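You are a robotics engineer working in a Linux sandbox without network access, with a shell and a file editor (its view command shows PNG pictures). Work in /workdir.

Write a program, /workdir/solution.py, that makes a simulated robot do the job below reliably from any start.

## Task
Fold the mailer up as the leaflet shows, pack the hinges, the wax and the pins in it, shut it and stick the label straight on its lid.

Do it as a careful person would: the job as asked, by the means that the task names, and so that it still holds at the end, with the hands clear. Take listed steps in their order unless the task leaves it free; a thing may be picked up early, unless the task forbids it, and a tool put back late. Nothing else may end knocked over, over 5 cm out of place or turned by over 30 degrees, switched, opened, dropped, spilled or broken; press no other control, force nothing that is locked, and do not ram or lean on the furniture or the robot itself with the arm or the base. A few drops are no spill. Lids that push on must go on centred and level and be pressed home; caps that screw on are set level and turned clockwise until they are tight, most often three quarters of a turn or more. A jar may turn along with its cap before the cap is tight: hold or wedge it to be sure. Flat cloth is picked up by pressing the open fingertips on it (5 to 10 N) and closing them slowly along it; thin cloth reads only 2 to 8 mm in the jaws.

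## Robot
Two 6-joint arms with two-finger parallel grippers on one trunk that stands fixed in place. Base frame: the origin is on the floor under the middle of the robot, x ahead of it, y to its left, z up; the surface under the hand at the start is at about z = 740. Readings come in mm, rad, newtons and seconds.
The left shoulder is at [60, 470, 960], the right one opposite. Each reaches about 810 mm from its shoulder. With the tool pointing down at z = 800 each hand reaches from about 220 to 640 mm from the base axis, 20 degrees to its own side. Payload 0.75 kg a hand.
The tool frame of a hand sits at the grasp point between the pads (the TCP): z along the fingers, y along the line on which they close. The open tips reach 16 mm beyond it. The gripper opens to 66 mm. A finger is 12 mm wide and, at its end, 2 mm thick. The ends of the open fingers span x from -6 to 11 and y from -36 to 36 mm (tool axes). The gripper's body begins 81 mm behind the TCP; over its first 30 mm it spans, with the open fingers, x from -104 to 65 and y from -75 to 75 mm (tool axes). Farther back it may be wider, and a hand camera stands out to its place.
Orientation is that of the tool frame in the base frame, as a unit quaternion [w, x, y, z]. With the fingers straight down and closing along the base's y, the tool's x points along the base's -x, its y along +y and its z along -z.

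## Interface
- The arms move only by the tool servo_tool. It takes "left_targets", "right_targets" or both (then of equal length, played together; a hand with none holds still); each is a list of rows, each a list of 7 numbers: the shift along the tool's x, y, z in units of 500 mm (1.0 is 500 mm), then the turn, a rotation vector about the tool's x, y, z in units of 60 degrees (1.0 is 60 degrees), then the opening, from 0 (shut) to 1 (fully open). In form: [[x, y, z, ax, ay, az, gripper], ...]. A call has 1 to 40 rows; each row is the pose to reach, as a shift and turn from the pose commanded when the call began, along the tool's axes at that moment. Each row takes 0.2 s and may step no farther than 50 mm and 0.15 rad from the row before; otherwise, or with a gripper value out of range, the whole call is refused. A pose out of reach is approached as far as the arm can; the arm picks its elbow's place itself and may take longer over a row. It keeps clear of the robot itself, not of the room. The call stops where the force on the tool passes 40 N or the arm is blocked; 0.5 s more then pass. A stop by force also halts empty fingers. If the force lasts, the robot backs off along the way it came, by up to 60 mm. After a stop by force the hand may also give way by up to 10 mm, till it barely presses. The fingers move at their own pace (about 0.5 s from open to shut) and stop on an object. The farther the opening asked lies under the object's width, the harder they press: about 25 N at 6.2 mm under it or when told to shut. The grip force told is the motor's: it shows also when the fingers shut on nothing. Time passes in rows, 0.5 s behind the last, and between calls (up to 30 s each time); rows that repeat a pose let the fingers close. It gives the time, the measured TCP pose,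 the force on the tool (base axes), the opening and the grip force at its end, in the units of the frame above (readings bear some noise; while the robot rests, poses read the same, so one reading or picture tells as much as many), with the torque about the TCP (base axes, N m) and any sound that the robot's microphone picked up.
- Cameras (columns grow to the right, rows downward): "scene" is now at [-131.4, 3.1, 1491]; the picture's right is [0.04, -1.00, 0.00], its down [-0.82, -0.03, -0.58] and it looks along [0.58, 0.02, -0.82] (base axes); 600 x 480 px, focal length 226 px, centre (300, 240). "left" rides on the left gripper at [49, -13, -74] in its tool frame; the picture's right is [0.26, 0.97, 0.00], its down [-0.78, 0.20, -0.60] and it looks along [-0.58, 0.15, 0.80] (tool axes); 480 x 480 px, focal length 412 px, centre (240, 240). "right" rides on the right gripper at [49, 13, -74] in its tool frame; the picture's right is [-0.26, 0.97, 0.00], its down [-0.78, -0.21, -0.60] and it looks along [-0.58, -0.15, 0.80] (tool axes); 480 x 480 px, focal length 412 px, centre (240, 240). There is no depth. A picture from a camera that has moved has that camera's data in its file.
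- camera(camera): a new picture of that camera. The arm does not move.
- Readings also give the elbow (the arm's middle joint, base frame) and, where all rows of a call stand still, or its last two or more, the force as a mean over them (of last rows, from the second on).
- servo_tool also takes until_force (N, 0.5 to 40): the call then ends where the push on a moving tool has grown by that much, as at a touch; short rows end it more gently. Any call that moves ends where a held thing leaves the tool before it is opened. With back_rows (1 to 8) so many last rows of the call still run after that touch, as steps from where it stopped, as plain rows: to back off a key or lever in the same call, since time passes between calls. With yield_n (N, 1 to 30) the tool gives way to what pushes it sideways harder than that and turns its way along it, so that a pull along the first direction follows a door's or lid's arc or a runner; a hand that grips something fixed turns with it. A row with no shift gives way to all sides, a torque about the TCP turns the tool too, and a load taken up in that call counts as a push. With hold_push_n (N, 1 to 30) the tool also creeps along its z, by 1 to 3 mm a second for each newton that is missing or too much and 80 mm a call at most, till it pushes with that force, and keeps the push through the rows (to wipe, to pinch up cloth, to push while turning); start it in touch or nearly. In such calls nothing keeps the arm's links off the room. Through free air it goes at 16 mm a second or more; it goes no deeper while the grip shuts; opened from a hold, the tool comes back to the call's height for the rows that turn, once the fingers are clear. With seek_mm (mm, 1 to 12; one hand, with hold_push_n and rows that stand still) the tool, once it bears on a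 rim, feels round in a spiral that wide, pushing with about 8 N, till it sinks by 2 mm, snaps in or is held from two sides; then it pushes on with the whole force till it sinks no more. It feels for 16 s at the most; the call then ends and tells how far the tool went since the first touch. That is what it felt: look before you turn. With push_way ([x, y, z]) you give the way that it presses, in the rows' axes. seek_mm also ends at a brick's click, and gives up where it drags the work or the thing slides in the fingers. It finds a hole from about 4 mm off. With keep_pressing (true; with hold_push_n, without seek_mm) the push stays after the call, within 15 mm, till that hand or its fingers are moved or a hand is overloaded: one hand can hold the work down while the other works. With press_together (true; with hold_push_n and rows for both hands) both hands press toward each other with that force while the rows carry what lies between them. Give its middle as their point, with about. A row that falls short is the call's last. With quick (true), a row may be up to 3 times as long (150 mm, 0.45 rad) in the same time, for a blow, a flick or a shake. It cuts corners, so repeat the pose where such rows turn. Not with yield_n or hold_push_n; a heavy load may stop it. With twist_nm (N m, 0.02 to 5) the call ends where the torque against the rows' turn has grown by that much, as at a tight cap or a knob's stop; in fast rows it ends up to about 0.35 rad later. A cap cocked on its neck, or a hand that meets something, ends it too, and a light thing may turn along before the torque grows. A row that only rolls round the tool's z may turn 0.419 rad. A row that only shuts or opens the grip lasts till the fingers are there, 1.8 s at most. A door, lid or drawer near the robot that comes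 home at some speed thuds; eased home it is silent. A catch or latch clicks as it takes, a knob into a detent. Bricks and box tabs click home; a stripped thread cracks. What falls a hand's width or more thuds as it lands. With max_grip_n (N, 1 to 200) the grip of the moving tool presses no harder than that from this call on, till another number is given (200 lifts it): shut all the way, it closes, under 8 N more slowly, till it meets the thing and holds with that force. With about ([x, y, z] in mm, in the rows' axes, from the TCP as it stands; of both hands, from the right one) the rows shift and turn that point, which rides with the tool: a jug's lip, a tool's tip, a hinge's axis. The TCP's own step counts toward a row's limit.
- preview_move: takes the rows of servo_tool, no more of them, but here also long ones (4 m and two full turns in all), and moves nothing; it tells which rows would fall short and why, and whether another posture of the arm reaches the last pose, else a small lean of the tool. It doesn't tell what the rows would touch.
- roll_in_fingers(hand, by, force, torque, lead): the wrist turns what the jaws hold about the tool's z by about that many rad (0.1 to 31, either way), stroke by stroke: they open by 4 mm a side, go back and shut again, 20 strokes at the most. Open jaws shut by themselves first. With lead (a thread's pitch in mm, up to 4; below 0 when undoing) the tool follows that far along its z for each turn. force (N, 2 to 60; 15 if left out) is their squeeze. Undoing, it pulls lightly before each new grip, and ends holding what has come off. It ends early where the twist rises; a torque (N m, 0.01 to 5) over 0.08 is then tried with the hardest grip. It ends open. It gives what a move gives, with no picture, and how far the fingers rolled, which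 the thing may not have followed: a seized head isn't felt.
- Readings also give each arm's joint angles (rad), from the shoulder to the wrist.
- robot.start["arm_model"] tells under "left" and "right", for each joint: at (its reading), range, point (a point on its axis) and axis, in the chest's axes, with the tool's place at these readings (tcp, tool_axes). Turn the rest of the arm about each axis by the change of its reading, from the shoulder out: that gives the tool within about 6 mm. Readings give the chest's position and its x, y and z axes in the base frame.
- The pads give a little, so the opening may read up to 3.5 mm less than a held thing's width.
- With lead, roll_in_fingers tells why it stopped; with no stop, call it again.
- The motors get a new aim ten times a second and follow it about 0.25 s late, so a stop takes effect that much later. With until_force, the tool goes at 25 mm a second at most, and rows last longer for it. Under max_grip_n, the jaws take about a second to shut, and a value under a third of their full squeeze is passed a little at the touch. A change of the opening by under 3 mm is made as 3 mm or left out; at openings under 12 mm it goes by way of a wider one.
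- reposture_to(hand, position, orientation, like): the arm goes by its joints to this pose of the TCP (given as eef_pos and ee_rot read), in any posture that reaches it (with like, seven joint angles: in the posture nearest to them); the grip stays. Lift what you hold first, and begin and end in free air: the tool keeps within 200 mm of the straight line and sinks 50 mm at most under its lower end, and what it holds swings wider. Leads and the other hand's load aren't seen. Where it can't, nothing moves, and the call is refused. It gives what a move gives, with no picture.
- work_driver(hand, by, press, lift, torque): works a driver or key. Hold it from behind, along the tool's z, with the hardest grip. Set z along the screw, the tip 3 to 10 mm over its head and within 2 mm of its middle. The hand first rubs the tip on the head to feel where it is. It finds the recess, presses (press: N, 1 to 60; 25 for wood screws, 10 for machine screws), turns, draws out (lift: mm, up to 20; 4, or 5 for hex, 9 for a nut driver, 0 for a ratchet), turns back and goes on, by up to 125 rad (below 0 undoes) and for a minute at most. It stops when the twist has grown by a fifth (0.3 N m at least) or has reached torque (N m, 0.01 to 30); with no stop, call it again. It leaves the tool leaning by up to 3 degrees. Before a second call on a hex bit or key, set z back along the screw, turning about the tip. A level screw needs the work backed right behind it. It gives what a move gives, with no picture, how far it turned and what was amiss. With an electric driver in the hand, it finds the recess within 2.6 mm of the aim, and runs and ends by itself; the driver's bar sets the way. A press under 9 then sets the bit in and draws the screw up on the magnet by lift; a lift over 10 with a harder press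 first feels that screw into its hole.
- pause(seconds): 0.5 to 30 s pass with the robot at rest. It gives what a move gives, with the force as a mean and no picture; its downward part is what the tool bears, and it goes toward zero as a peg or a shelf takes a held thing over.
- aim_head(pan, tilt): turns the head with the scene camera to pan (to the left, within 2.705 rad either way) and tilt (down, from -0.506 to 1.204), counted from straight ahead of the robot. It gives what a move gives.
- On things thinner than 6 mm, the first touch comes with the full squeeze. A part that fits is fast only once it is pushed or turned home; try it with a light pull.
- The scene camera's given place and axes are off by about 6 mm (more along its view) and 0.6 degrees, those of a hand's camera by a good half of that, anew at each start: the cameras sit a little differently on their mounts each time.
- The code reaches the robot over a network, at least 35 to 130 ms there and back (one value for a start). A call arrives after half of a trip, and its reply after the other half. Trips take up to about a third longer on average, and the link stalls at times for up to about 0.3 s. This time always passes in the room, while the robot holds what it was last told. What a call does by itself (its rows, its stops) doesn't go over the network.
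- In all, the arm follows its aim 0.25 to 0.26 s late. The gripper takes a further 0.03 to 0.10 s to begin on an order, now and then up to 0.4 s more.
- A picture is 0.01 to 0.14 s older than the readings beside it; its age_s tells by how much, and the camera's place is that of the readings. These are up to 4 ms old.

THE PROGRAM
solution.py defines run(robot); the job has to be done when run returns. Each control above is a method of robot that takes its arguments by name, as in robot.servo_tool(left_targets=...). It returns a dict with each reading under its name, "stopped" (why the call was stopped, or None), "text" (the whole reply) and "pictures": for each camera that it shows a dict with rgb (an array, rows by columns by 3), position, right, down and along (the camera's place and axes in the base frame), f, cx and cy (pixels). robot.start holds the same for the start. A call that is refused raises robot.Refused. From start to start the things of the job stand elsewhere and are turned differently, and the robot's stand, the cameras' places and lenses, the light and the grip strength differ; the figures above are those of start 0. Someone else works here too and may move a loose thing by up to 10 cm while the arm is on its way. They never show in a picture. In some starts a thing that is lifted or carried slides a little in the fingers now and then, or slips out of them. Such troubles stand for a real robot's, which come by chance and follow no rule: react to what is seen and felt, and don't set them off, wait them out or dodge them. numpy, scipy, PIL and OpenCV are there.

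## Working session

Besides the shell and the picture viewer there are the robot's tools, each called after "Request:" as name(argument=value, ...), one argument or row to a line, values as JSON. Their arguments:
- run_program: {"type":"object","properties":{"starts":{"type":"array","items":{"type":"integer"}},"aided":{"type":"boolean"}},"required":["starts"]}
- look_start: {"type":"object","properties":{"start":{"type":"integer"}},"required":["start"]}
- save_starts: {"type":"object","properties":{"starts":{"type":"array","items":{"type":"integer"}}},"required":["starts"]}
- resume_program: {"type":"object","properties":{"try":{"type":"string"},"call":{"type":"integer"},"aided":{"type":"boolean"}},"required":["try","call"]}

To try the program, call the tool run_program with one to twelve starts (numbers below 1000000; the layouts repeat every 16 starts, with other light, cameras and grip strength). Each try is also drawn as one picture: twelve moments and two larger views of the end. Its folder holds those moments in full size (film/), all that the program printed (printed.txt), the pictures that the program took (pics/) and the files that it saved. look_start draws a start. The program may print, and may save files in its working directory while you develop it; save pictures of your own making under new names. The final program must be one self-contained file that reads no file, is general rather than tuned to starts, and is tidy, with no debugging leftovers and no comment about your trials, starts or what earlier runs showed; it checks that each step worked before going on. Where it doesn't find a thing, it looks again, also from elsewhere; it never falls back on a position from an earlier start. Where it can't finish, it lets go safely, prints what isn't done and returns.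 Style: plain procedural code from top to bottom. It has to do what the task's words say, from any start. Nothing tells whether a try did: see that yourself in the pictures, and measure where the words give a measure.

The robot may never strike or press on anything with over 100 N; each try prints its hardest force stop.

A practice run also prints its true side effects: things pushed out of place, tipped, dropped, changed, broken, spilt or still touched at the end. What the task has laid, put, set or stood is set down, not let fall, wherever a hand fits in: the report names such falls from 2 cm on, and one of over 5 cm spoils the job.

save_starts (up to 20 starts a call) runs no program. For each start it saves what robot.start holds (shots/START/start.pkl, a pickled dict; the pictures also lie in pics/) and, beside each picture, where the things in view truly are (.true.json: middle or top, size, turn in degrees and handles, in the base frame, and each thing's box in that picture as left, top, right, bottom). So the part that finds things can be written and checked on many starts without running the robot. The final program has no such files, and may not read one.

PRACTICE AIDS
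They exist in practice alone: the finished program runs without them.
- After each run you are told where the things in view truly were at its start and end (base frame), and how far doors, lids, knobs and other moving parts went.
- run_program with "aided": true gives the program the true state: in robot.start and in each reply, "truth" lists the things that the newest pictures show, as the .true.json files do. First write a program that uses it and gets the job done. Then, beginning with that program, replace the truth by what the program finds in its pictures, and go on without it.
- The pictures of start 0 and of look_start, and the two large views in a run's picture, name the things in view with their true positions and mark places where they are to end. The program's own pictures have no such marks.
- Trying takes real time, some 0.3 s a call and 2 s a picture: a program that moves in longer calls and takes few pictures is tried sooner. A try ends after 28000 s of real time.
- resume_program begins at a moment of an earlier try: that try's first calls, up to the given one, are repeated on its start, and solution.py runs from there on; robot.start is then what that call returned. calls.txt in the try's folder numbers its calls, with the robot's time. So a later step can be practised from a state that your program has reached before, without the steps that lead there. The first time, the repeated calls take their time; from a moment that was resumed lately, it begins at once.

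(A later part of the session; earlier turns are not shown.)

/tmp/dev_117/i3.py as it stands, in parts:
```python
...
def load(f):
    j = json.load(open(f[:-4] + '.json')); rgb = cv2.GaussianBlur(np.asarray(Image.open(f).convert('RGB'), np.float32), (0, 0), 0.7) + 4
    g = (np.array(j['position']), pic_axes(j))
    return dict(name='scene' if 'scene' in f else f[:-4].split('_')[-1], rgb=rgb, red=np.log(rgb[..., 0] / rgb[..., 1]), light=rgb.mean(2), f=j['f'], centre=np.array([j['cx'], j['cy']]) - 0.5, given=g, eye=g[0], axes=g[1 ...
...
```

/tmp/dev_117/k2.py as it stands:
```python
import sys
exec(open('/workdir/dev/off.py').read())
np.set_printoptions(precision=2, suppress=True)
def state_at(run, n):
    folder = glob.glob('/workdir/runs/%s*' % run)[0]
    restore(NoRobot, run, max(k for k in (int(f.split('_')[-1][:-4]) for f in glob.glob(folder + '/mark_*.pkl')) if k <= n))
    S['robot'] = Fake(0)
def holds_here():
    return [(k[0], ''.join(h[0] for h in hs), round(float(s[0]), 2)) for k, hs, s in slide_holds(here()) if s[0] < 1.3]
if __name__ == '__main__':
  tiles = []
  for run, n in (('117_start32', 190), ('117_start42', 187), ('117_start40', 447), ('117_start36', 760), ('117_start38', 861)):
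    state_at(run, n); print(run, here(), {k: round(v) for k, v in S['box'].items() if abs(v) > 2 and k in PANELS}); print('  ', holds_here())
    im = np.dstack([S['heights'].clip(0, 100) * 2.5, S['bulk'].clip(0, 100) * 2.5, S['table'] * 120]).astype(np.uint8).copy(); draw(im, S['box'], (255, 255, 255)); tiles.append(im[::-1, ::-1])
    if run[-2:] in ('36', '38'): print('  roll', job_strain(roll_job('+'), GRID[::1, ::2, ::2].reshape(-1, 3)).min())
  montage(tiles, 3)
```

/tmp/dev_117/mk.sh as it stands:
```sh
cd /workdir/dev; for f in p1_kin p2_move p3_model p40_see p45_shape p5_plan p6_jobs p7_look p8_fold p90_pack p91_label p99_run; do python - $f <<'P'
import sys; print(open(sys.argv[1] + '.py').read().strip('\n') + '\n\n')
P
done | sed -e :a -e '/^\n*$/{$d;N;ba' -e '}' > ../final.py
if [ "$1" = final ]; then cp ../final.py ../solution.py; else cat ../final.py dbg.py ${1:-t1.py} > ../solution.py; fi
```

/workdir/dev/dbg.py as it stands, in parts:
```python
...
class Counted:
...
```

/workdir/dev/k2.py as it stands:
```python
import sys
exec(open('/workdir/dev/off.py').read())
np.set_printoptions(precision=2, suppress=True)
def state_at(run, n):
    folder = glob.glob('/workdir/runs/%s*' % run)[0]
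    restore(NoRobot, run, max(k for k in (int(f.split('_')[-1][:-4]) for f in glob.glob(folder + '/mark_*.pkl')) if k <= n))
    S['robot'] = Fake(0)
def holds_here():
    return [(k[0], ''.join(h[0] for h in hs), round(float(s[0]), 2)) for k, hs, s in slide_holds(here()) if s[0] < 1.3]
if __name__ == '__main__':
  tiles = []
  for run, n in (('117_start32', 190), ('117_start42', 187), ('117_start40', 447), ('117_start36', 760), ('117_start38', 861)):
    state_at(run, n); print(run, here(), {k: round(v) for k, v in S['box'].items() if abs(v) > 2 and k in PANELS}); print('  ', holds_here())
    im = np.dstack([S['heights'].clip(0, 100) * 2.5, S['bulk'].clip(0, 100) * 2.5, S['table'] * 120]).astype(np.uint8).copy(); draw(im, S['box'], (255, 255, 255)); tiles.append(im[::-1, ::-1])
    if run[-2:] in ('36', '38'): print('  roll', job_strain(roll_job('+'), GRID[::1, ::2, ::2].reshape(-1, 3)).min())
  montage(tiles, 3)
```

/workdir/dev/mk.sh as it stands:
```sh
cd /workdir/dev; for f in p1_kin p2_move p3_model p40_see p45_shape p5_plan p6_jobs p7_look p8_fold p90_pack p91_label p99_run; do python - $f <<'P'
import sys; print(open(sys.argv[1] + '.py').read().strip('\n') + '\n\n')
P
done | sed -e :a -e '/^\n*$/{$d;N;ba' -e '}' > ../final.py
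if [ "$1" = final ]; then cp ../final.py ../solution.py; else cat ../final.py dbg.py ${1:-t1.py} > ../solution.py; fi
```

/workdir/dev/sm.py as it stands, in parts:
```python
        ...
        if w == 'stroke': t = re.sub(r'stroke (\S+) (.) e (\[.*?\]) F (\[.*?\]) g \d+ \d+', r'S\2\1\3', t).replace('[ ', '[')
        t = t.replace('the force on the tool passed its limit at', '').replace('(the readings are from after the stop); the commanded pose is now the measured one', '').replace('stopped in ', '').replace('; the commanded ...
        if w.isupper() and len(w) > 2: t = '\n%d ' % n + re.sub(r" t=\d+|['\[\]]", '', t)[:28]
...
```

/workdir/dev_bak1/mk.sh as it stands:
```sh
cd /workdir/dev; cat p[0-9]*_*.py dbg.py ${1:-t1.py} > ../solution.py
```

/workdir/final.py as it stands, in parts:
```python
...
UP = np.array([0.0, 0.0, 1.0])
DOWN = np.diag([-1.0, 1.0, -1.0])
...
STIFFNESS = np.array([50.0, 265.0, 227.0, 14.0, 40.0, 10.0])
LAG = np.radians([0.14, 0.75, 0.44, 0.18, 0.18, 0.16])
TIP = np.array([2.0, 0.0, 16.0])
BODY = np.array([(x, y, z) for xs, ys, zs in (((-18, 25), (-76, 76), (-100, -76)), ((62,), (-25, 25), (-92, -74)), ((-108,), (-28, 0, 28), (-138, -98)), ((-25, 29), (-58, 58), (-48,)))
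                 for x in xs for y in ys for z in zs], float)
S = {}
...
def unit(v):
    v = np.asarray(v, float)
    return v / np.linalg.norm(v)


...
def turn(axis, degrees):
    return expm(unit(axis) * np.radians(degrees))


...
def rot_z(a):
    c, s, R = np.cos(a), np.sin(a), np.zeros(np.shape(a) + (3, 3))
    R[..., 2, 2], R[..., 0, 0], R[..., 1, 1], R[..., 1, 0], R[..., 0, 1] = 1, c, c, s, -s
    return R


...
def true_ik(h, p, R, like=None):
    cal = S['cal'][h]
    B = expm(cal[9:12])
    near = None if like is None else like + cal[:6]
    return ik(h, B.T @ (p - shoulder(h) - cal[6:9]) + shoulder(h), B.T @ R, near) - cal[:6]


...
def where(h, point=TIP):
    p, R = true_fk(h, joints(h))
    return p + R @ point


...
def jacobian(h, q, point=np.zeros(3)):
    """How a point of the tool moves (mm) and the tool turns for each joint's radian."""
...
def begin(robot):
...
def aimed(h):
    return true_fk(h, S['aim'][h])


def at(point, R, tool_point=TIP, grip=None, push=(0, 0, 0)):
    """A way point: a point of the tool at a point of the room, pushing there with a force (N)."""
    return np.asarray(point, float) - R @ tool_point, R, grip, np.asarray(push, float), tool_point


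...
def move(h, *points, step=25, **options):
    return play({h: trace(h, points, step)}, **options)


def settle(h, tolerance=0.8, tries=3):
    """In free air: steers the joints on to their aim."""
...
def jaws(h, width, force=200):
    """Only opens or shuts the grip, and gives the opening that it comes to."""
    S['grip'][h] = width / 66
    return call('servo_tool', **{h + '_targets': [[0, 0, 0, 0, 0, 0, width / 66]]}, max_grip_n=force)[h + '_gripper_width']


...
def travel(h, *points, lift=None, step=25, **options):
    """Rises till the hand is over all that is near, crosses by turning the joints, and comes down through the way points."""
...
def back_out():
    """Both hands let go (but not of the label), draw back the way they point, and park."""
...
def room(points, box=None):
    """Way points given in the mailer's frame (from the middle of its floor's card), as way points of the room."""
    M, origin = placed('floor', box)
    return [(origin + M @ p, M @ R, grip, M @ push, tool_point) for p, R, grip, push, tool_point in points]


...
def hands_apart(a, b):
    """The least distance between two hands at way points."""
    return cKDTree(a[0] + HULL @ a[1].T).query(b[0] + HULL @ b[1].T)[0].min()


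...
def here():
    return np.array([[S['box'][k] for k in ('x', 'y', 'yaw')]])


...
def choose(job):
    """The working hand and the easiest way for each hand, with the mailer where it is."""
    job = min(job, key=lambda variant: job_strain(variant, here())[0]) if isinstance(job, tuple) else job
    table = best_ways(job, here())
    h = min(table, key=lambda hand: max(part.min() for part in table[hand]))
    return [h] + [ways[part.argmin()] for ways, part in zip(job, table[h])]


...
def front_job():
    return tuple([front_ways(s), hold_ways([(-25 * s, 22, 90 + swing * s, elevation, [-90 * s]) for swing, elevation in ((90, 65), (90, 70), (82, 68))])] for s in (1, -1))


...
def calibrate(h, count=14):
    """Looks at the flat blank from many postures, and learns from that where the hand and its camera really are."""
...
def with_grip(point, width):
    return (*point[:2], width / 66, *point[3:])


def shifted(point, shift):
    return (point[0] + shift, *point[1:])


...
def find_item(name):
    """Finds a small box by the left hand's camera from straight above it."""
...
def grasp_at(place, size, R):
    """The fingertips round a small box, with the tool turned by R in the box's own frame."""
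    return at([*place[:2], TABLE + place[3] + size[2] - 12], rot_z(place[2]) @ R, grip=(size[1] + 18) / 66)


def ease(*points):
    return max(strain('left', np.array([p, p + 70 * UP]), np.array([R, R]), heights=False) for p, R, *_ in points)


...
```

```bash
cd /workdir; sed -n 471,487p runs/119_start52/calls.txt; cat > dev/l2.py <<'P'
exec(open('/workdir/dev/k2.py').read().split("if __name__")[0])
for run, n in (('119_start52', 471), ('119_start57', 386)):
    state_at(run, n); h, way, holder = choose(front_job()); pts, hold = room(way), room(holder)[0]
    print(run, here(), h, 'holder', hold[0], hold[1][:, 2])
    q = None
    for p, R, g, push, tip in pts:
        q = true_ik(h, p, R, q); B = p + BODY @ R.T
        J = jacobian(h, q)
        worst = max(np.linalg.norm(1000 * np.linalg.lstsq(J.T, STIFFNESS * LAG * (2 * np.array(s) - 1), rcond=None)[0][:3]) for s in np.ndindex(2, 2, 2, 2, 2, 2))
        print(p + R @ tip, 'wrist', p - 200 * R[:, 2], 'q', q, 'low', B[B[:, 2].argmin()], 'near', B[B[:, 0].argmin()], 'apart %.0f' % hands_apart((p, R), hold), 'fric %.0f' % worst)
P
python dev/l2.py; grep -h "X fold_front" runs/11[3-9]*/log.txt | wc -l; grep -l "X fold_front" runs/11[3-9]*/log.txt
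```

```text
471 1215.3 s camera
472 1228.2 s servo_tool
473 1229.4 s servo_tool
474 1237.9 s servo_tool
475 1240.5 s servo_tool
476 1241.3 s servo_tool
477 1242.1 s servo_tool
478 1242.8 s servo_tool
479 1244.8 s servo_tool
480 1253.3 s servo_tool
481 1254.1 s servo_tool
482 1254.8 s servo_tool
483 1255.6 s servo_tool
484 1256.5 s servo_tool
485 1257.7 s servo_tool
486 1258.7 s servo_tool
487 1260.8 s servo_tool
by left 0.79
119_start52 [[394.7   31.3   -2.13]] left holder [396.43  -3.55 758.72] [ 0.18  0.29 -0.94]
[310.97 121.65 751.5 ] wrist [267.66 262.47 909.47] q [ 0.78  0.51  2.3   2.38  0.48 -1.33] low [310.25 211.85 758.75] near [225.65 190.74 813.44] apart 64 fric 18
[319.44 116.34 744.5 ] wrist [276.12 257.15 902.47] q [ 0.77  0.55  2.26  2.36  0.48 -1.32] low [318.72 206.54 751.75] near [234.12 185.42 806.44] apart 58 fric 17
[334.69 106.77 744.5 ] wrist [291.37 247.58 902.47] q [ 0.76  0.57  2.19  2.28  0.45 -1.24] low [333.96 196.96 751.75] near [249.36 175.85 806.44] apart 50 fric 17
[333.53 107.49 761.32] wrist [290.21 248.31 919.29] q [ 0.76  0.51  2.2   2.21  0.43 -1.16] low [332.8  197.69 768.57] near [248.2  176.58 823.25] apart 47 fric 17
[340.3  103.24 772.19] wrist [296.98 244.05 930.16] q [ 0.75  0.49  2.18  2.11  0.4  -1.06] low [339.58 193.44 779.44] near [254.98 172.32 834.13] apart 44 fric 17
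[350.74  96.69 780.71] wrist [307.42 237.5  938.68] q [ 0.75  0.48  2.13  1.98  0.38 -0.93] low [350.02 186.89 787.96] near [265.41 165.77 842.65] apart 40 fric 17
[366.2   86.98 784.64] wrist [322.88 227.79 942.61] q [ 0.74  0.51  2.06  1.84  0.37 -0.79] low [365.48 177.18 791.89] near [280.88 156.06 846.58] apart 31 fric 17
[381.62  77.3  780.49] wrist [338.31 218.11 938.46] q [ 0.73  0.55  1.98  1.75  0.36 -0.7 ] low [380.9  167.5  787.74] near [296.3  146.38 842.43] apart 22 fric 17
[390.23  71.89 775.09] wrist [346.92 212.7  933.06] q [ 0.72  0.58  1.94  1.72  0.37 -0.67] low [389.51 162.09 782.34] near [304.91 140.97 837.02] apart 13 fric 17
[395.92  68.32 769.57] wrist [352.6  209.13 927.54] q [ 0.72  0.61  1.91  1.71  0.37 -0.66] low [395.2  158.52 776.82] near [310.59 137.4  831.5 ] apart 12 fric 18
[398.59  66.64 765.05] wrist [355.28 207.45 923.02] q [ 0.72  0.63  1.89  1.72  0.37 -0.67] low [397.87 156.84 772.3 ] near [313.27 135.72 826.98] apart 12 fric 18
by left 0.91
119_start57 [[384.14  77.96  -2.06]] left holder [388.54  42.35 758.58] [ 0.13  0.35 -0.93]
[293.93 162.13 751.5 ] wrist [240.57 299.45 909.47] q [ 0.75  0.45  2.48  2.58  0.54 -1.39] low [286.7  252.04 758.75] near [203.84 224.88 813.44] apart 81 fric 19
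[302.76 157.44 744.5 ] wrist [249.4  294.76 902.47] q [ 0.74  0.49  2.44  2.56  0.54 -1.39] low [295.53 247.35 751.75] near [212.67 220.18 806.44] apart 76 fric 18
[318.66 148.99 744.5 ] wrist [265.29 286.31 902.47] q [ 0.72  0.51  2.37  2.5   0.5  -1.33] low [311.43 238.9  751.75] near [228.57 211.74 806.44] apart 68 fric 18
[317.63 149.54 761.32] wrist [264.27 286.86 919.29] q [ 0.72  0.44  2.39  2.44  0.46 -1.26] low [310.4  239.45 768.57] near [227.54 212.28 823.25] apart 65 fric 18
[324.69 145.78 772.19] wrist [271.33 283.1  930.16] q [ 0.72  0.41  2.36  2.36  0.42 -1.18] low [317.46 235.69 779.44] near [234.6  208.53 834.13] apart 60 fric 18
[335.58 140.   780.71] wrist [282.21 277.32 938.68] q [ 0.71  0.4   2.32  2.26  0.39 -1.08] low [328.35 229.91 787.96] near [245.49 202.75 842.65] apart 52 fric 18
[351.7  131.43 784.64] wrist [298.34 268.75 942.61] q [ 0.69  0.42  2.25  2.14  0.36 -0.96] low [344.47 221.34 791.89] near [261.61 194.18 846.58] apart 41 fric 17
[367.78 122.89 780.49] wrist [314.41 260.21 938.46] q [ 0.68  0.46  2.18  2.07  0.35 -0.89] low [360.55 212.8  787.74] near [277.69 185.63 842.43] apart 26 fric 17
[376.76 118.12 775.09] wrist [323.39 255.44 933.06] q [ 0.68  0.49  2.14  2.04  0.35 -0.87] low [369.53 208.03 782.34] near [286.67 180.86 837.02] apart 21 fric 17
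[382.68 114.97 769.57] wrist [329.32 252.29 927.54] q [ 0.67  0.52  2.11  2.04  0.36 -0.87] low [375.45 204.88 776.82] near [292.6  177.71 831.5 ] apart 20 fric 17
[385.47 113.48 765.05] wrist [332.11 250.81 923.02] q [ 0.67  0.54  2.1   2.04  0.36 -0.88] low [378.24 203.4  772.3 ] near [295.38 176.23 826.98] apart 19 fric 17
19
runs/113_start8/log.txt
runs/114_start32/log.txt
runs/114_start33/log.txt
runs/114_start34/log.txt
runs/114_start35/log.txt
runs/114_start37/log.txt
runs/114_start39/log.txt
runs/114_start41/log.txt
runs/114_start42/log.txt
runs/114_start44/log.txt
runs/114_start47/log.txt
runs/117_start40/log.txt
runs/117_start41/log.txt
runs/117_start43/log.txt
runs/119_start52/log.txt
runs/119_start57/log.txt
```

View /workdir/runs/119_start52/film.png

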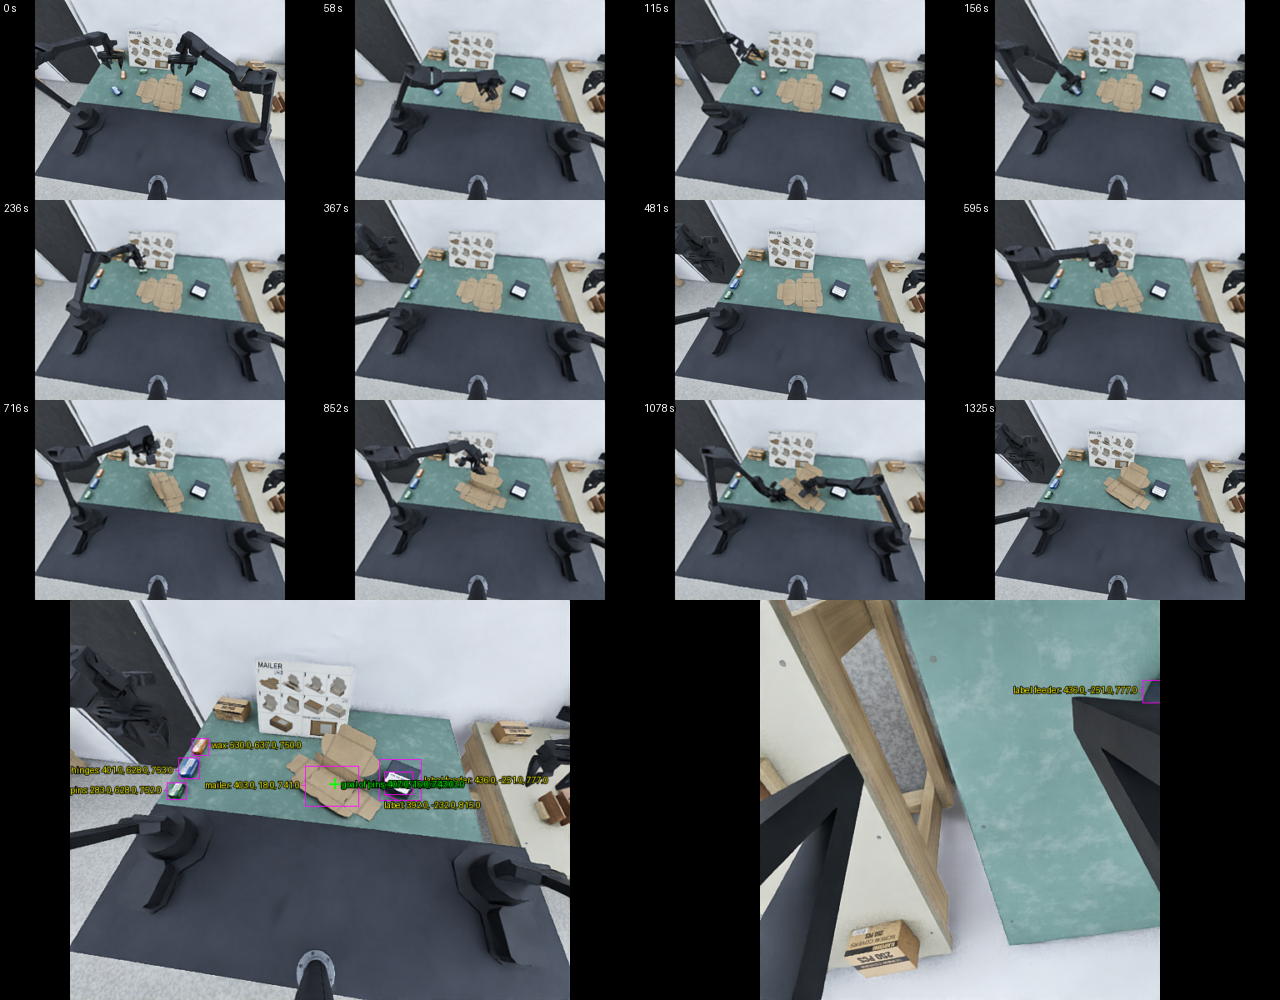

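```bash
cd /workdir; cat > dev/l3.py <<'P'
exec(open('/workdir/dev/k2.py').read().split("if __name__")[0])
import re
def log(*a): pass
for f in sorted(glob.glob('/workdir/runs/11[79]_*/log.txt')):
    run = f.split('/')[-2]; L = open(f).read().split('\n')
    for i, l in enumerate(L):
        if 'FOLD_FRONT' in l:
            j = next((k for k in range(i + 1, len(L)) if 'stroke' in L[k] or re.search('X |END', L[k])), None)
            seen = [k for k in range(j) if ' seen ' in L[k]][-1]
            if 'X pinch' in L[j] or 'X move' in L[j] and 'pinch' in L[j + 1]: continue
            n = int(L[seen].split()[0]); state_at(run, n)
            S['box'].update(pickle.load(open('/workdir/runs/%s/views_%04d.pkl' % (run, n), 'rb'))['got'])
            h, way, holder = choose(front_job()); pts = room(way); p, R, *_ = pts[2]; q = true_ik(h, p, R); B = p + BODY @ R.T
            print(run, n, 'BUMP' if 'X ' in L[j] else 'ok  ', h[0], here()[0] * [1, 1, 57.3], 'front %.0f' % S['box']['front'], 'q', q, 'near', B[B[:, 0].argmin()].round(), 'low', B[B[:, 2].argmin()].round(), L[j][-60:] * 0)
P
python dev/l3.py 2>&1 | cut -c1-210
```

```text
117_start33 309 ok   r [366.52  78.07  -7.82] front 24 q [ 0.7   0.8   1.6   1.27  0.64 -0.27] near [329. -63. 827.] low [419. -99. 752.] 
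117_start34 344 ok   r [382.38  61.25  -0.22] front 22 q [ 0.65  0.87  1.44  1.04  0.78 -0.26] near [364. -84. 827.] low [ 458. -109.  752.] 
117_start35 346 ok   l [ 353.57   82.19 -157.44] front 18 q [ 0.41  0.64  2.01  1.15  0.87 -0.85] near [302. 241. 827.] low [398. 256. 752.] 
117_start36 311 ok   l [ 364.97   75.05 -164.94] front 9 q [ 0.39  0.69  1.85  1.    0.95 -0.91] near [333. 246. 827.] low [430. 248. 752.] 
117_start37 396 ok   l [ 397.53   85.22 -163.04] front 23 q [ 0.37  0.74  1.74  0.93  0.94 -0.7 ] near [363. 244. 827.] low [460. 250. 752.] 
117_start38 399 ok   l [ 365.81   76.57 -164.68] front 21 q [ 0.43  0.71  1.84  0.94  0.91 -0.75] near [336. 238. 827.] low [433. 241. 752.] 
117_start39 389 ok   l [ 370.63   67.04 -163.82] front 19 q [ 0.4   0.71  1.81  1.1   0.94 -0.75] near [338. 229. 827.] low [435. 233. 752.] 
117_start40 445 BUMP r [ 420.04  301.96 -100.79] front 10 q [ 1.39  1.46  0.2  -0.63  1.08  2.66] near [186. 244. 778.] low [253. 224. 752.] 
117_start41 366 BUMP r [359.06  51.53  -5.41] front 0 q [ 0.65  0.82  1.56  1.02  0.81 -0.46] near [ 339. -114.  827.] low [ 436. -125.  752.] 
117_start43 331 BUMP r [365.15  70.87  -1.83] front 0 q [0.98 0.63 2.01 2.89 0.28 1.86] near [175. -92. 838.] low [267. -95. 752.] 
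119_start44 383 BUMP r [ 387.06   75.56 -115.28] front 7 q [ 1.4   0.97  1.23 -0.94  0.84 -2.98] near [145.  78. 778.] low [205.  42. 752.] 
119_start44 473 ok   l [ 399.06   35.15 -139.07] front 83 q [ 0.59  0.7   1.85  1.46  0.58 -0.6 ] near [331. 182. 806.] low [418. 178. 752.] 
119_start45 430 ok   l [ 384.11   42.27 -150.57] front 22 q [ 0.51  0.66  1.94  1.28  0.73 -0.73] near [316. 191. 827.] low [410. 217. 752.] 
119_start46 602 BUMP l [ 382.26   89.55 -165.36] front 10 q [ 0.35  0.72  1.8   0.92  0.96 -0.89] near [352. 260. 827.] low [449. 262. 752.] 
119_start47 419 ok   l [ 386.48   59.31 -135.7 ] front 23 q [ 0.53  0.58  2.16  1.74  0.62 -0.94] near [279. 234. 806.] low [367. 234. 752.] 
119_start47 458 ok   l [ 393.27   47.86 -140.5 ] front 83 q [ 0.55  0.69  1.87  1.44  0.65 -0.64] near [328. 148. 827.] low [416. 190. 752.] 
119_start48 423 ok   l [ 372.99   50.54 -142.08] front 20 q [ 0.55  0.59  2.12  1.6   0.65 -0.89] near [283. 188. 827.] low [371. 228. 752.] 
119_start49 302 BUMP l [ 381.5    89.46 -165.34] front 9 q [ 0.35  0.72  1.8   0.96  0.95 -0.75] near [351. 260. 827.] low [448. 262. 752.] 
119_start52 415 BUMP l [ 385.42   57.31 -122.48] front 20 q [ 0.71  0.54  2.28  2.3   0.51 -1.32] near [240. 203. 806.] low [325. 224. 752.] 
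119_start52 441 BUMP l [ 389.38   44.6  -122.63] front 21 q [ 0.73  0.55  2.24  2.28  0.48 -1.28] near [245. 191. 806.] low [330. 211. 752.] 
119_start52 471 BUMP l [ 394.7    31.3  -122.13] front 22 q [ 0.76  0.57  2.19  2.28  0.45 -1.24] near [249. 176. 806.] low [334. 197. 752.] 
119_start54 429 ok   l [ 408.28  100.21 -114.73] front 18 q [ 0.69  0.51  2.38  2.43  0.5  -1.31] near [242. 227. 806.] low [323. 258. 752.] 
119_start56 450 ok   l [ 485.74   21.99 -144.91] front 23 q [ 0.51  0.75  1.72  1.31  0.63 -0.5 ] near [385. 195. 806.] low [471. 204. 752.] 
119_start57 355 BUMP l [ 380.94   89.32 -118.86] front 21 q [ 0.68  0.5   2.41  2.46  0.53 -1.34] near [227. 226. 806.] low [310. 252. 752.] 
119_start57 386 BUMP l [ 384.14   77.96 -118.  ] front 22 q [ 0.72  0.51  2.37  2.5   0.5  -1.33] near [229. 212. 806.] low [311. 239. 752.] 
119_start57 440 ok   l [ 379.96   47.65 -142.75] front 22 q [ 0.54  0.61  2.08  1.53  0.62 -0.85] near [293. 185. 827.] low [381. 224. 752.] 
119_start58 356 ok   l [ 403.31  106.87 -116.35] front 21 q [ 0.61  0.5   2.41  2.45  0.55 -1.32] near [244. 236. 806.] low [326. 266. 752.] 
119_start59 328 ok   l [ 386.     88.28 -117.89] front 22 q [ 0.69  0.5   2.39  2.47  0.54 -1.32] near [230. 222. 806.] low [313. 249. 752.] 
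```

```bash
cd /workdir; for s in 44 45 46 47 49 52 54 57 59; do grep -B4 -A1 "passed its limit" runs/119_start$s/log.txt | grep -v "X together\|X stroke\|X move" | sed 's/(the readings.*//; s/the force on the tool passed its limit//' | cut -c1-140 | sed "s/^/$s /" | grep -v "seen"; done 2>&1 | grep -v "^52\|--" | head -70
```

```text
44  383   PINCH_UP ['front'] t=1087
44  383    by left 0.44
44  396    pinch w 57.0 g 5.5 [ 3. -4. 23.] z 1.6
44  399    ! stopped in row 5 (left hand):  at 40 N 
44  399    X pinch_up stopped in row 5 (left hand):  at 40 N 
44  399   X pinch_up stopped in row 5 (left hand):  at 40 N 
44  399   BACK_OUT t=1121
45  178  FOLD_BACK ['back'] t=408
45  178   PINCH_UP ['tuck'] t=408
45  181    route 13 [380.   15.   22.5]
45  181    slide pins 34 l r 13/13 [380.   15.   22.5]
45  193     ! stopped in row 12 (right hand):  at 40 N 
45  193     X drag stopped in row 12 (right hand):  at 40 N 
45  193    BACK_OUT t=461
46  602   PINCH_UP ['front'] t=1743
46  602    by left 0.41
46  618    pinch w 57.2 g 5.8 [ 4. -6. 23.] z 1.5
46  621    ! stopped in row 5 (left hand):  at 40 N 
46  621    X pinch_up stopped in row 5 (left hand):  at 40 N 
46  621   X pinch_up stopped in row 5 (left hand):  at 40 N 
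46  621   BACK_OUT t=1786
47   93   item pins [302.7 659.7] 24 (array([4.7, 2.7]), 0, [740.0, 764.0], 0) 
47  102  route 14 [410.  -15.   22.5]
47  102  slide pins 14 l r 12/14 [410.    0.    7.5]
47  115   ! stopped in row 5 (left hand):  at 40 N 
47  115   X drag stopped in row 5 (left hand):  at 40 N 
47  115  BACK_OUT t=294
49  302   PINCH_UP ['front'] t=898
49  302    by left 0.40
49  316    pinch w 55.9 g 4.1 [ 5. -8. 24.] z 1.3
49  317    ! stopped in row 13 (left hand):  at 40 N 
49  317    X pinch_up stopped in row 13 (left hand):  at 40 N 
49  317   X pinch_up stopped in row 13 (left hand):  at 40 N 
49  317   BACK_OUT t=924
54  121   item wax [525.8 639.4] 20 (array([-4.2, -5.6]), -1, [740.0, 760.0], 0) 
54  130  route 18 [395.    0.   22.5]
54  130  slide pins 11 l r 15/18 [395.  15.   0.]
54  143   ! stopped in row 2 (left hand):  at 40 N 
54  143   X drag stopped in row 2 (left hand):  at 40 N 
54  143  BACK_OUT t=360
57  331    by left 0.36
57  345    pinch w 59.8 g 8.2 [ 5. -4. 21.] z 1.0
57  355   by left 0.87
57  369    ! stopped in row 2 (left hand):  at 48 N 
57  369   X fold_front stopped in row 2 (left hand):  at 48 N 
57  369  BACK_OUT t=1028
57  386  FOLD_FRONT ['front'] t=1074
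57  386   by left 0.91
57  398    ! stopped in row 2 (left hand):  at 50 N 
57  398   X fold_front stopped in row 2 (left hand):  at 50 N 
57  398  BACK_OUT t=1113
59  146  FOLD_BACK ['back'] t=424
59  146   PINCH_UP ['tuck'] t=424
59  146    by left 0.61
59  149    ! stopped in row 4 (left hand):  at 44 N 
59  149    X pinch_up stopped in row 4 (left hand):  at 44 N 
59  149   X pinch_up stopped in row 4 (left hand):  at 44 N 
59  149   BACK_OUT t=433
```

```bash
cd /workdir; cat > dev/t3.py <<'P'
def run(robot):
    begin(Counted(robot, 0))
    S['box'] = dict(S['seen'], x=420.0, y=100.0, yaw=0.0)
    hard = (18, 25, 200)[int(abs(robot.start['t'] * 0 + robot.start['left_eef_pos'][0] * 10 + robot.start['right_eef_pos'][1] * 10)) % 3]
    try:
        calibrate('left', 10)
        h = 'left'
        for name in ('hinges', 'pins', 'wax'):
            for k in range(4):
                place, size = item = find_item(name) if k == 0 or slipped else item
                turns = [(rot_z(half) @ turn([0, 1, 0], pitch) @ DOWN, abs(pitch) / 100) for half in (0, np.pi) for pitch in (0, -15, 15)]
                R, _ = min(turns, key=lambda option: max(ease(grasp_at(place, size, option[0])), 0.5) + option[1])
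                grasp = grasp_at(place, size, R)
                if ease(grasp) > 1: break
                travel(h, shifted(grasp, 45 * UP)) if k == 0 or slipped else None
                move(h, grasp, step=10); settle(h)
                force = (12, hard)[(k + len(name)) % 2]
                w = jaws(h, 0, force); g = S['reply']['left_gripper_force']
                hold = with_grip(grasp, 0); d = unit(np.r_[[330, 470] - place[:2] + 1e-3, 0]) * 90
                ok = move(h, shifted(hold, 45 * UP), shifted(hold, 45 * UP + d), *[shifted(hold, 45 * UP + d * s) for s in (0, 1, 0, 1, 0)], step=30)
                log('CARRY', name, force, 'w %.1f g %.1f' % (w, g), 'ok' if ok else 'SLIP', 'w %.1f' % S['reply']['left_gripper_width'], where(h) - grasp[0] - grasp[1] @ TIP, S['reply']['left_force'])
                slipped = not ok
                if ok: settle(h); move(h, hold, step=7)
                jaws(h, size[1] + 18)
                move(h, at(where(h) + 45 * UP, aimed(h)[1]), step=10)
    except Exception: log(traceback.format_exc()[-600:])
    print('hard', hard)
    back_out()
P
sh dev/mk.sh t3.py
```

```text
(no output)
```

Request:
run_program(
  starts=[49,57,54,48,45,38,36,9,44,60,61,62],
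  aided=true,
)

```text
start 49: the program ran to its end; ended at 95 s after 32 calls; force stops 0; side effects: none; picture: runs/120_start49/film.png
truly, at the start (base frame, mm): mailer middle [317.0, 170.0, 741.0], turned -66.0 degrees; hinges middle [385.0, 534.0, 753.0], turned 21.0 degrees; mailer inside top [320.0, 172.0, 743.0], turned -66.0 degrees; wax middle [565.0, 501.0, 750.0], turned 4.0 degrees; pins middle [365.0, 408.0, 752.0], turned 164.0 degrees; label middle [471.0, -256.0, 815.0], turned -88.0 degrees; mailer right front ear middle [291.0, 29.0, 741.0], turned to -0.0 degrees (shut 90.0, open 0.0); mailer left lid wing middle [423.0, 333.0, 741.0], turned to 0.0 degrees (shut 90.0, open 0.0); mailer left back ear middle [343.0, 311.0, 741.0], turned to 0.0 degrees (shut 90.0, open 0.0); mailer right outer wall middle [367.0, 55.0, 741.0], turned to -0.0 degrees (shut 90.0, open 0.0); mailer right wall top middle [380.0, 26.0, 741.0], turned to 0.0 degrees (shut 90.0, open 0.0); mailer left inner wall middle [242.0, 342.0, 741.0], turned to 0.0 degrees (shut 90.0, open 0.0); mailer right inner wall middle [392.0, -1.0, 741.0], turned to 0.0 degrees (shut 90.0, open 0.0); mailer front wall middle [242.0, 138.0, 741.0], turned to 0.0 degrees (shut 90.0, open 0.0); mailer left wall top middle [254.0, 314.0, 741.0], turned to 0.0 degrees (shut 90.0, open 0.0); mailer left outer wall middle [266.0, 286.0, 741.0], turned to -0.0 degrees (shut 90.0, open 0.0)
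truly, at the end (base frame, mm): mailer middle [317.0, 170.0, 741.0], turned -66.0 degrees; hinges middle [385.0, 534.0, 753.0], turned 21.0 degrees; mailer inside top [320.0, 172.0, 743.0], turned -66.0 degrees; wax middle [565.0, 501.0, 750.0], turned 4.0 degrees; pins middle [365.0, 408.0, 752.0], turned 164.0 degrees; label middle [471.0, -256.0, 815.0], turned -88.0 degrees; mailer left inner wall middle [242.0, 342.0, 741.0], turned to 0.0 degrees (shut 90.0, open 0.0); mailer left wall top middle [254.0, 314.0, 741.0], turned to 0.0 degrees (shut 90.0, open 0.0); mailer left outer wall middle [266.0, 286.0, 741.0], turned to -0.0 degrees (shut 90.0, open 0.0); mailer left back ear middle [343.0, 311.0, 741.0], turned to 0.0 degrees (shut 90.0, open 0.0); mailer left lid wing middle [423.0, 333.0, 741.0], turned to 0.0 degrees (shut 90.0, open 0.0)
truly, parts that move: mailer right front ear turns from 90 (shut) to 0 (open) degrees: -0 at the start, -0 to -0 on the way, -0 at the end; mailer left lid wing turns from 90 (shut) to 0 (open) degrees: 0 at the start, 0 to 0 on the way, 0 at the end; mailer left back ear turns from 90 (shut) to 0 (open) degrees: 0 at the start, 0 to 0 on the way, 0 at the end; mailer right outer wall turns from 90 (shut) to 0 (open) degrees: -0 at the start, -0 to -0 on the way, -0 at the end; mailer right wall top turns from 90 (shut) to 0 (open) degrees: 0 at the start, 0 to 0 on the way, 0 at the end; mailer left inner wall turns from 90 (shut) to 0 (open) degrees: 0 at the start, 0 to 0 on the way, 0 at the end; mailer right inner wall turns from 90 (shut) to 0 (open) degrees: 0 at the start, 0 to 0 on the way, 0 at the end; mailer front wall turns from 90 (shut) to 0 (open) degrees: 0 at the start, 0 to 0 on the way, 0 at the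 end
hard 25

start 57: the program ran to its end; ended at 94 s after 31 calls; force stops 0; side effects: none; picture: runs/120_start57/film.png
truly, at the start (base frame, mm): mailer middle [417.0, 105.0, 741.0], turned 42.0 degrees; hinges middle [267.0, 508.0, 753.0], turned 62.0 degrees; mailer inside top [415.0, 108.0, 743.0], turned 42.0 degrees; wax middle [584.0, 463.0, 750.0], turned -83.0 degrees; pins middle [488.0, 398.0, 752.0], turned 18.0 degrees; label middle [400.0, -210.0, 815.0], turned -74.0 degrees; mailer left wall top middle [302.0, -1.0, 741.0], turned to 0.0 degrees (shut 90.0, open 0.0); mailer left inner wall middle [279.0, -21.0, 741.0], turned to 0.0 degrees (shut 90.0, open 0.0); mailer left outer wall middle [324.0, 20.0, 741.0], turned to -0.0 degrees (shut 90.0, open 0.0); mailer left back ear middle [276.0, 84.0, 741.0], turned to 0.0 degrees (shut 90.0, open 0.0); mailer left front ear middle [384.0, -34.0, 741.0], turned to -0.0 degrees (shut 90.0, open 0.0); mailer left lid wing middle [229.0, 153.0, 741.0], turned to 0.0 degrees (shut 90.0, open 0.0); mailer back wall middle [362.0, 166.0, 741.0], turned to -0.0 degrees (shut 90.0, open 0.0); mailer front wall middle [472.0, 45.0, 741.0], turned to 0.0 degrees (shut 90.0, open 0.0); mailer right lid wing middle [387.0, 297.0, 741.0], turned to 0.0 degrees (shut 90.0, open 0.0); mailer lid middle [309.0, 224.0, 741.0], turned to -0.0 degrees (shut 90.0, open 0.0)
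truly, at the end (base frame, mm): mailer middle [417.0, 105.0, 741.0], turned 42.0 degrees; hinges middle [267.0, 508.0, 753.0], turned 62.0 degrees; mailer inside top [415.0, 108.0, 743.0], turned 42.0 degrees; wax middle [584.0, 463.0, 750.0], turned -83.0 degrees; pins middle [488.0, 398.0, 752.0], turned 18.0 degrees; label middle [400.0, -210.0, 815.0], turned -74.0 degrees; mailer tuck flap middle [257.0, 281.0, 741.0], turned to -0.0 degrees (shut 90.0, open 0.0); cubby divider middle [380.0, -709.0, 778.0], turned 0.0 degrees; mailer right lid wing middle [387.0, 297.0, 741.0], turned to 0.0 degrees (shut 90.0, open 0.0); mailer lid middle [309.0, 224.0, 741.0], turned to -0.0 degrees (shut 90.0, open 0.0); cubby divider middle [380.0, -751.0, 778.0], turned 0.0 degrees; divider block middle [380.0, -730.0, 751.0], turned -90.0 degrees
truly, parts that move: mailer left wall top turns from 90 (shut) to 0 (open) degrees: 0 at the start, 0 to 0 on the way, 0 at the end; mailer left inner wall turns from 90 (shut) to 0 (open) degrees: 0 at the start, 0 to 0 on the way, 0 at the end; mailer left outer wall turns from 90 (shut) to 0 (open) degrees: -0 at the start, -0 to -0 on the way, -0 at the end; mailer left back ear turns from 90 (shut) to 0 (open) degrees: 0 at the start, 0 to 0 on the way, 0 at the end; mailer left front ear turns from 90 (shut) to 0 (open) degrees: -0 at the start, -0 to -0 on the way, -0 at the end; mailer left lid wing turns from 90 (shut) to 0 (open) degrees: 0 at the start, 0 to 0 on the way, 0 at the end; mailer back wall turns from 90 (shut) to 0 (open) degrees: -0 at the start, -0 to -0 on the way, -0 at the end; mailer front wall turns from 90 (shut) to 0 (open) degrees: 0 at the start, 0 to 0 on the way, 0 at the end
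hard 200

start 54: the program ran to its end; ended at 96 s after 32 calls; force stops 0; side effects: none; picture: runs/120_start54/film.png
truly, at the start (base frame, mm): mailer middle [355.0, 154.0, 741.0], turned -102.0 degrees; hinges middle [371.0, 436.0, 753.0], turned -55.0 degrees; mailer inside top [359.0, 153.0, 743.0], turned -102.0 degrees; wax middle [602.0, 279.0, 750.0], turned -65.0 degrees; pins middle [589.0, 411.0, 752.0], turned -58.0 degrees; label middle [395.0, -213.0, 815.0], turned -122.0 degrees; mailer right wall top middle [323.0, 1.0, 741.0], turned to 0.0 degrees (shut 90.0, open 0.0); mailer right inner wall middle [317.0, -29.0, 741.0], turned to 0.0 degrees (shut 90.0, open 0.0); mailer right outer wall middle [329.0, 31.0, 741.0], turned to -0.0 degrees (shut 90.0, open 0.0); mailer right front ear middle [252.0, 55.0, 741.0], turned to -0.0 degrees (shut 90.0, open 0.0); mailer right back ear middle [409.0, 22.0, 741.0], turned to 0.0 degrees (shut 90.0, open 0.0); mailer front wall middle [276.0, 171.0, 741.0], turned to 0.0 degrees (shut 90.0, open 0.0); mailer back wall middle [435.0, 137.0, 741.0], turned to -0.0 degrees (shut 90.0, open 0.0); mailer right lid wing middle [492.0, 16.0, 741.0], turned to 0.0 degrees (shut 90.0, open 0.0); mailer left inner wall middle [394.0, 337.0, 741.0], turned to 0.0 degrees (shut 90.0, open 0.0); mailer left wall top middle [388.0, 308.0, 741.0], turned to 0.0 degrees (shut 90.0, open 0.0)
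truly, at the end (base frame, mm): mailer middle [355.0, 154.0, 741.0], turned -102.0 degrees; hinges middle [371.0, 436.0, 753.0], turned -55.0 degrees; mailer inside top [359.0, 153.0, 743.0], turned -102.0 degrees; wax middle [602.0, 279.0, 750.0], turned -65.0 degrees; pins middle [589.0, 411.0, 752.0], turned -58.0 degrees; label middle [395.0, -213.0, 815.0], turned -122.0 degrees; mailer left front ear middle [301.0, 287.0, 741.0], turned to -0.0 degrees (shut 90.0, open 0.0); mailer left inner wall middle [394.0, 337.0, 741.0], turned to 0.0 degrees (shut 90.0, open 0.0); mailer left wall top middle [388.0, 308.0, 741.0], turned to 0.0 degrees (shut 90.0, open 0.0); mailer left outer wall middle [381.0, 278.0, 741.0], turned to -0.0 degrees (shut 90.0, open 0.0); label feeder middle [435.0, -239.0, 777.0], turned -122.0 degrees
truly, parts that move: mailer right wall top turns from 90 (shut) to 0 (open) degrees: 0 at the start, 0 to 0 on the way, 0 at the end; mailer right inner wall turns from 90 (shut) to 0 (open) degrees: 0 at the start, 0 to 0 on the way, 0 at the end; mailer right outer wall turns from 90 (shut) to 0 (open) degrees: -0 at the start, -0 to -0 on the way, -0 at the end; mailer right front ear turns from 90 (shut) to 0 (open) degrees: -0 at the start, -0 to -0 on the way, -0 at the end; mailer right back ear turns from 90 (shut) to 0 (open) degrees: 0 at the start, 0 to 0 on the way, 0 at the end; mailer front wall turns from 90 (shut) to 0 (open) degrees: 0 at the start, 0 to 0 on the way, 0 at the end; mailer back wall turns from 90 (shut) to 0 (open) degrees: -0 at the start, -0 to -0 on the way, -0 at the end; mailer right lid wing turns from 90 (shut) to 0 (open) degrees: 0 at the start, 0 to 0 on the way, 0 at the end
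hard 18

start 48: the program ran to its end; ended at 97 s after 32 calls; force stops 0; side effects: none; picture: runs/120_start48/film.png
truly, at the start (base frame, mm): mailer middle [345.0, 48.0, 741.0], turned -8.0 degrees; hinges middle [341.0, 455.0, 753.0], turned 104.0 degrees; mailer inside top [345.0, 52.0, 743.0], turned -8.0 degrees; wax middle [566.0, 404.0, 750.0], turned 119.0 degrees; pins middle [239.0, 336.0, 752.0], turned 27.0 degrees; label middle [502.0, -200.0, 815.0], turned -127.0 degrees; mailer front wall middle [333.0, -33.0, 741.0], turned to 0.0 degrees (shut 90.0, open 0.0); mailer left front ear middle [216.0, -14.0, 741.0], turned to -0.0 degrees (shut 90.0, open 0.0); mailer left outer wall middle [220.0, 66.0, 741.0], turned to -0.0 degrees (shut 90.0, open 0.0); mailer back wall middle [357.0, 128.0, 741.0], turned to -0.0 degrees (shut 90.0, open 0.0); mailer left back ear middle [239.0, 144.0, 741.0], turned to 0.0 degrees (shut 90.0, open 0.0); mailer right front ear middle [450.0, -49.0, 741.0], turned to -0.0 degrees (shut 90.0, open 0.0); mailer right outer wall middle [469.0, 29.0, 741.0], turned to -0.0 degrees (shut 90.0, open 0.0); mailer lid middle [368.0, 207.0, 741.0], turned to -0.0 degrees (shut 90.0, open 0.0); mailer right back ear middle [474.0, 109.0, 741.0], turned to 0.0 degrees (shut 90.0, open 0.0); mailer left lid wing middle [263.0, 224.0, 741.0], turned to 0.0 degrees (shut 90.0, open 0.0)
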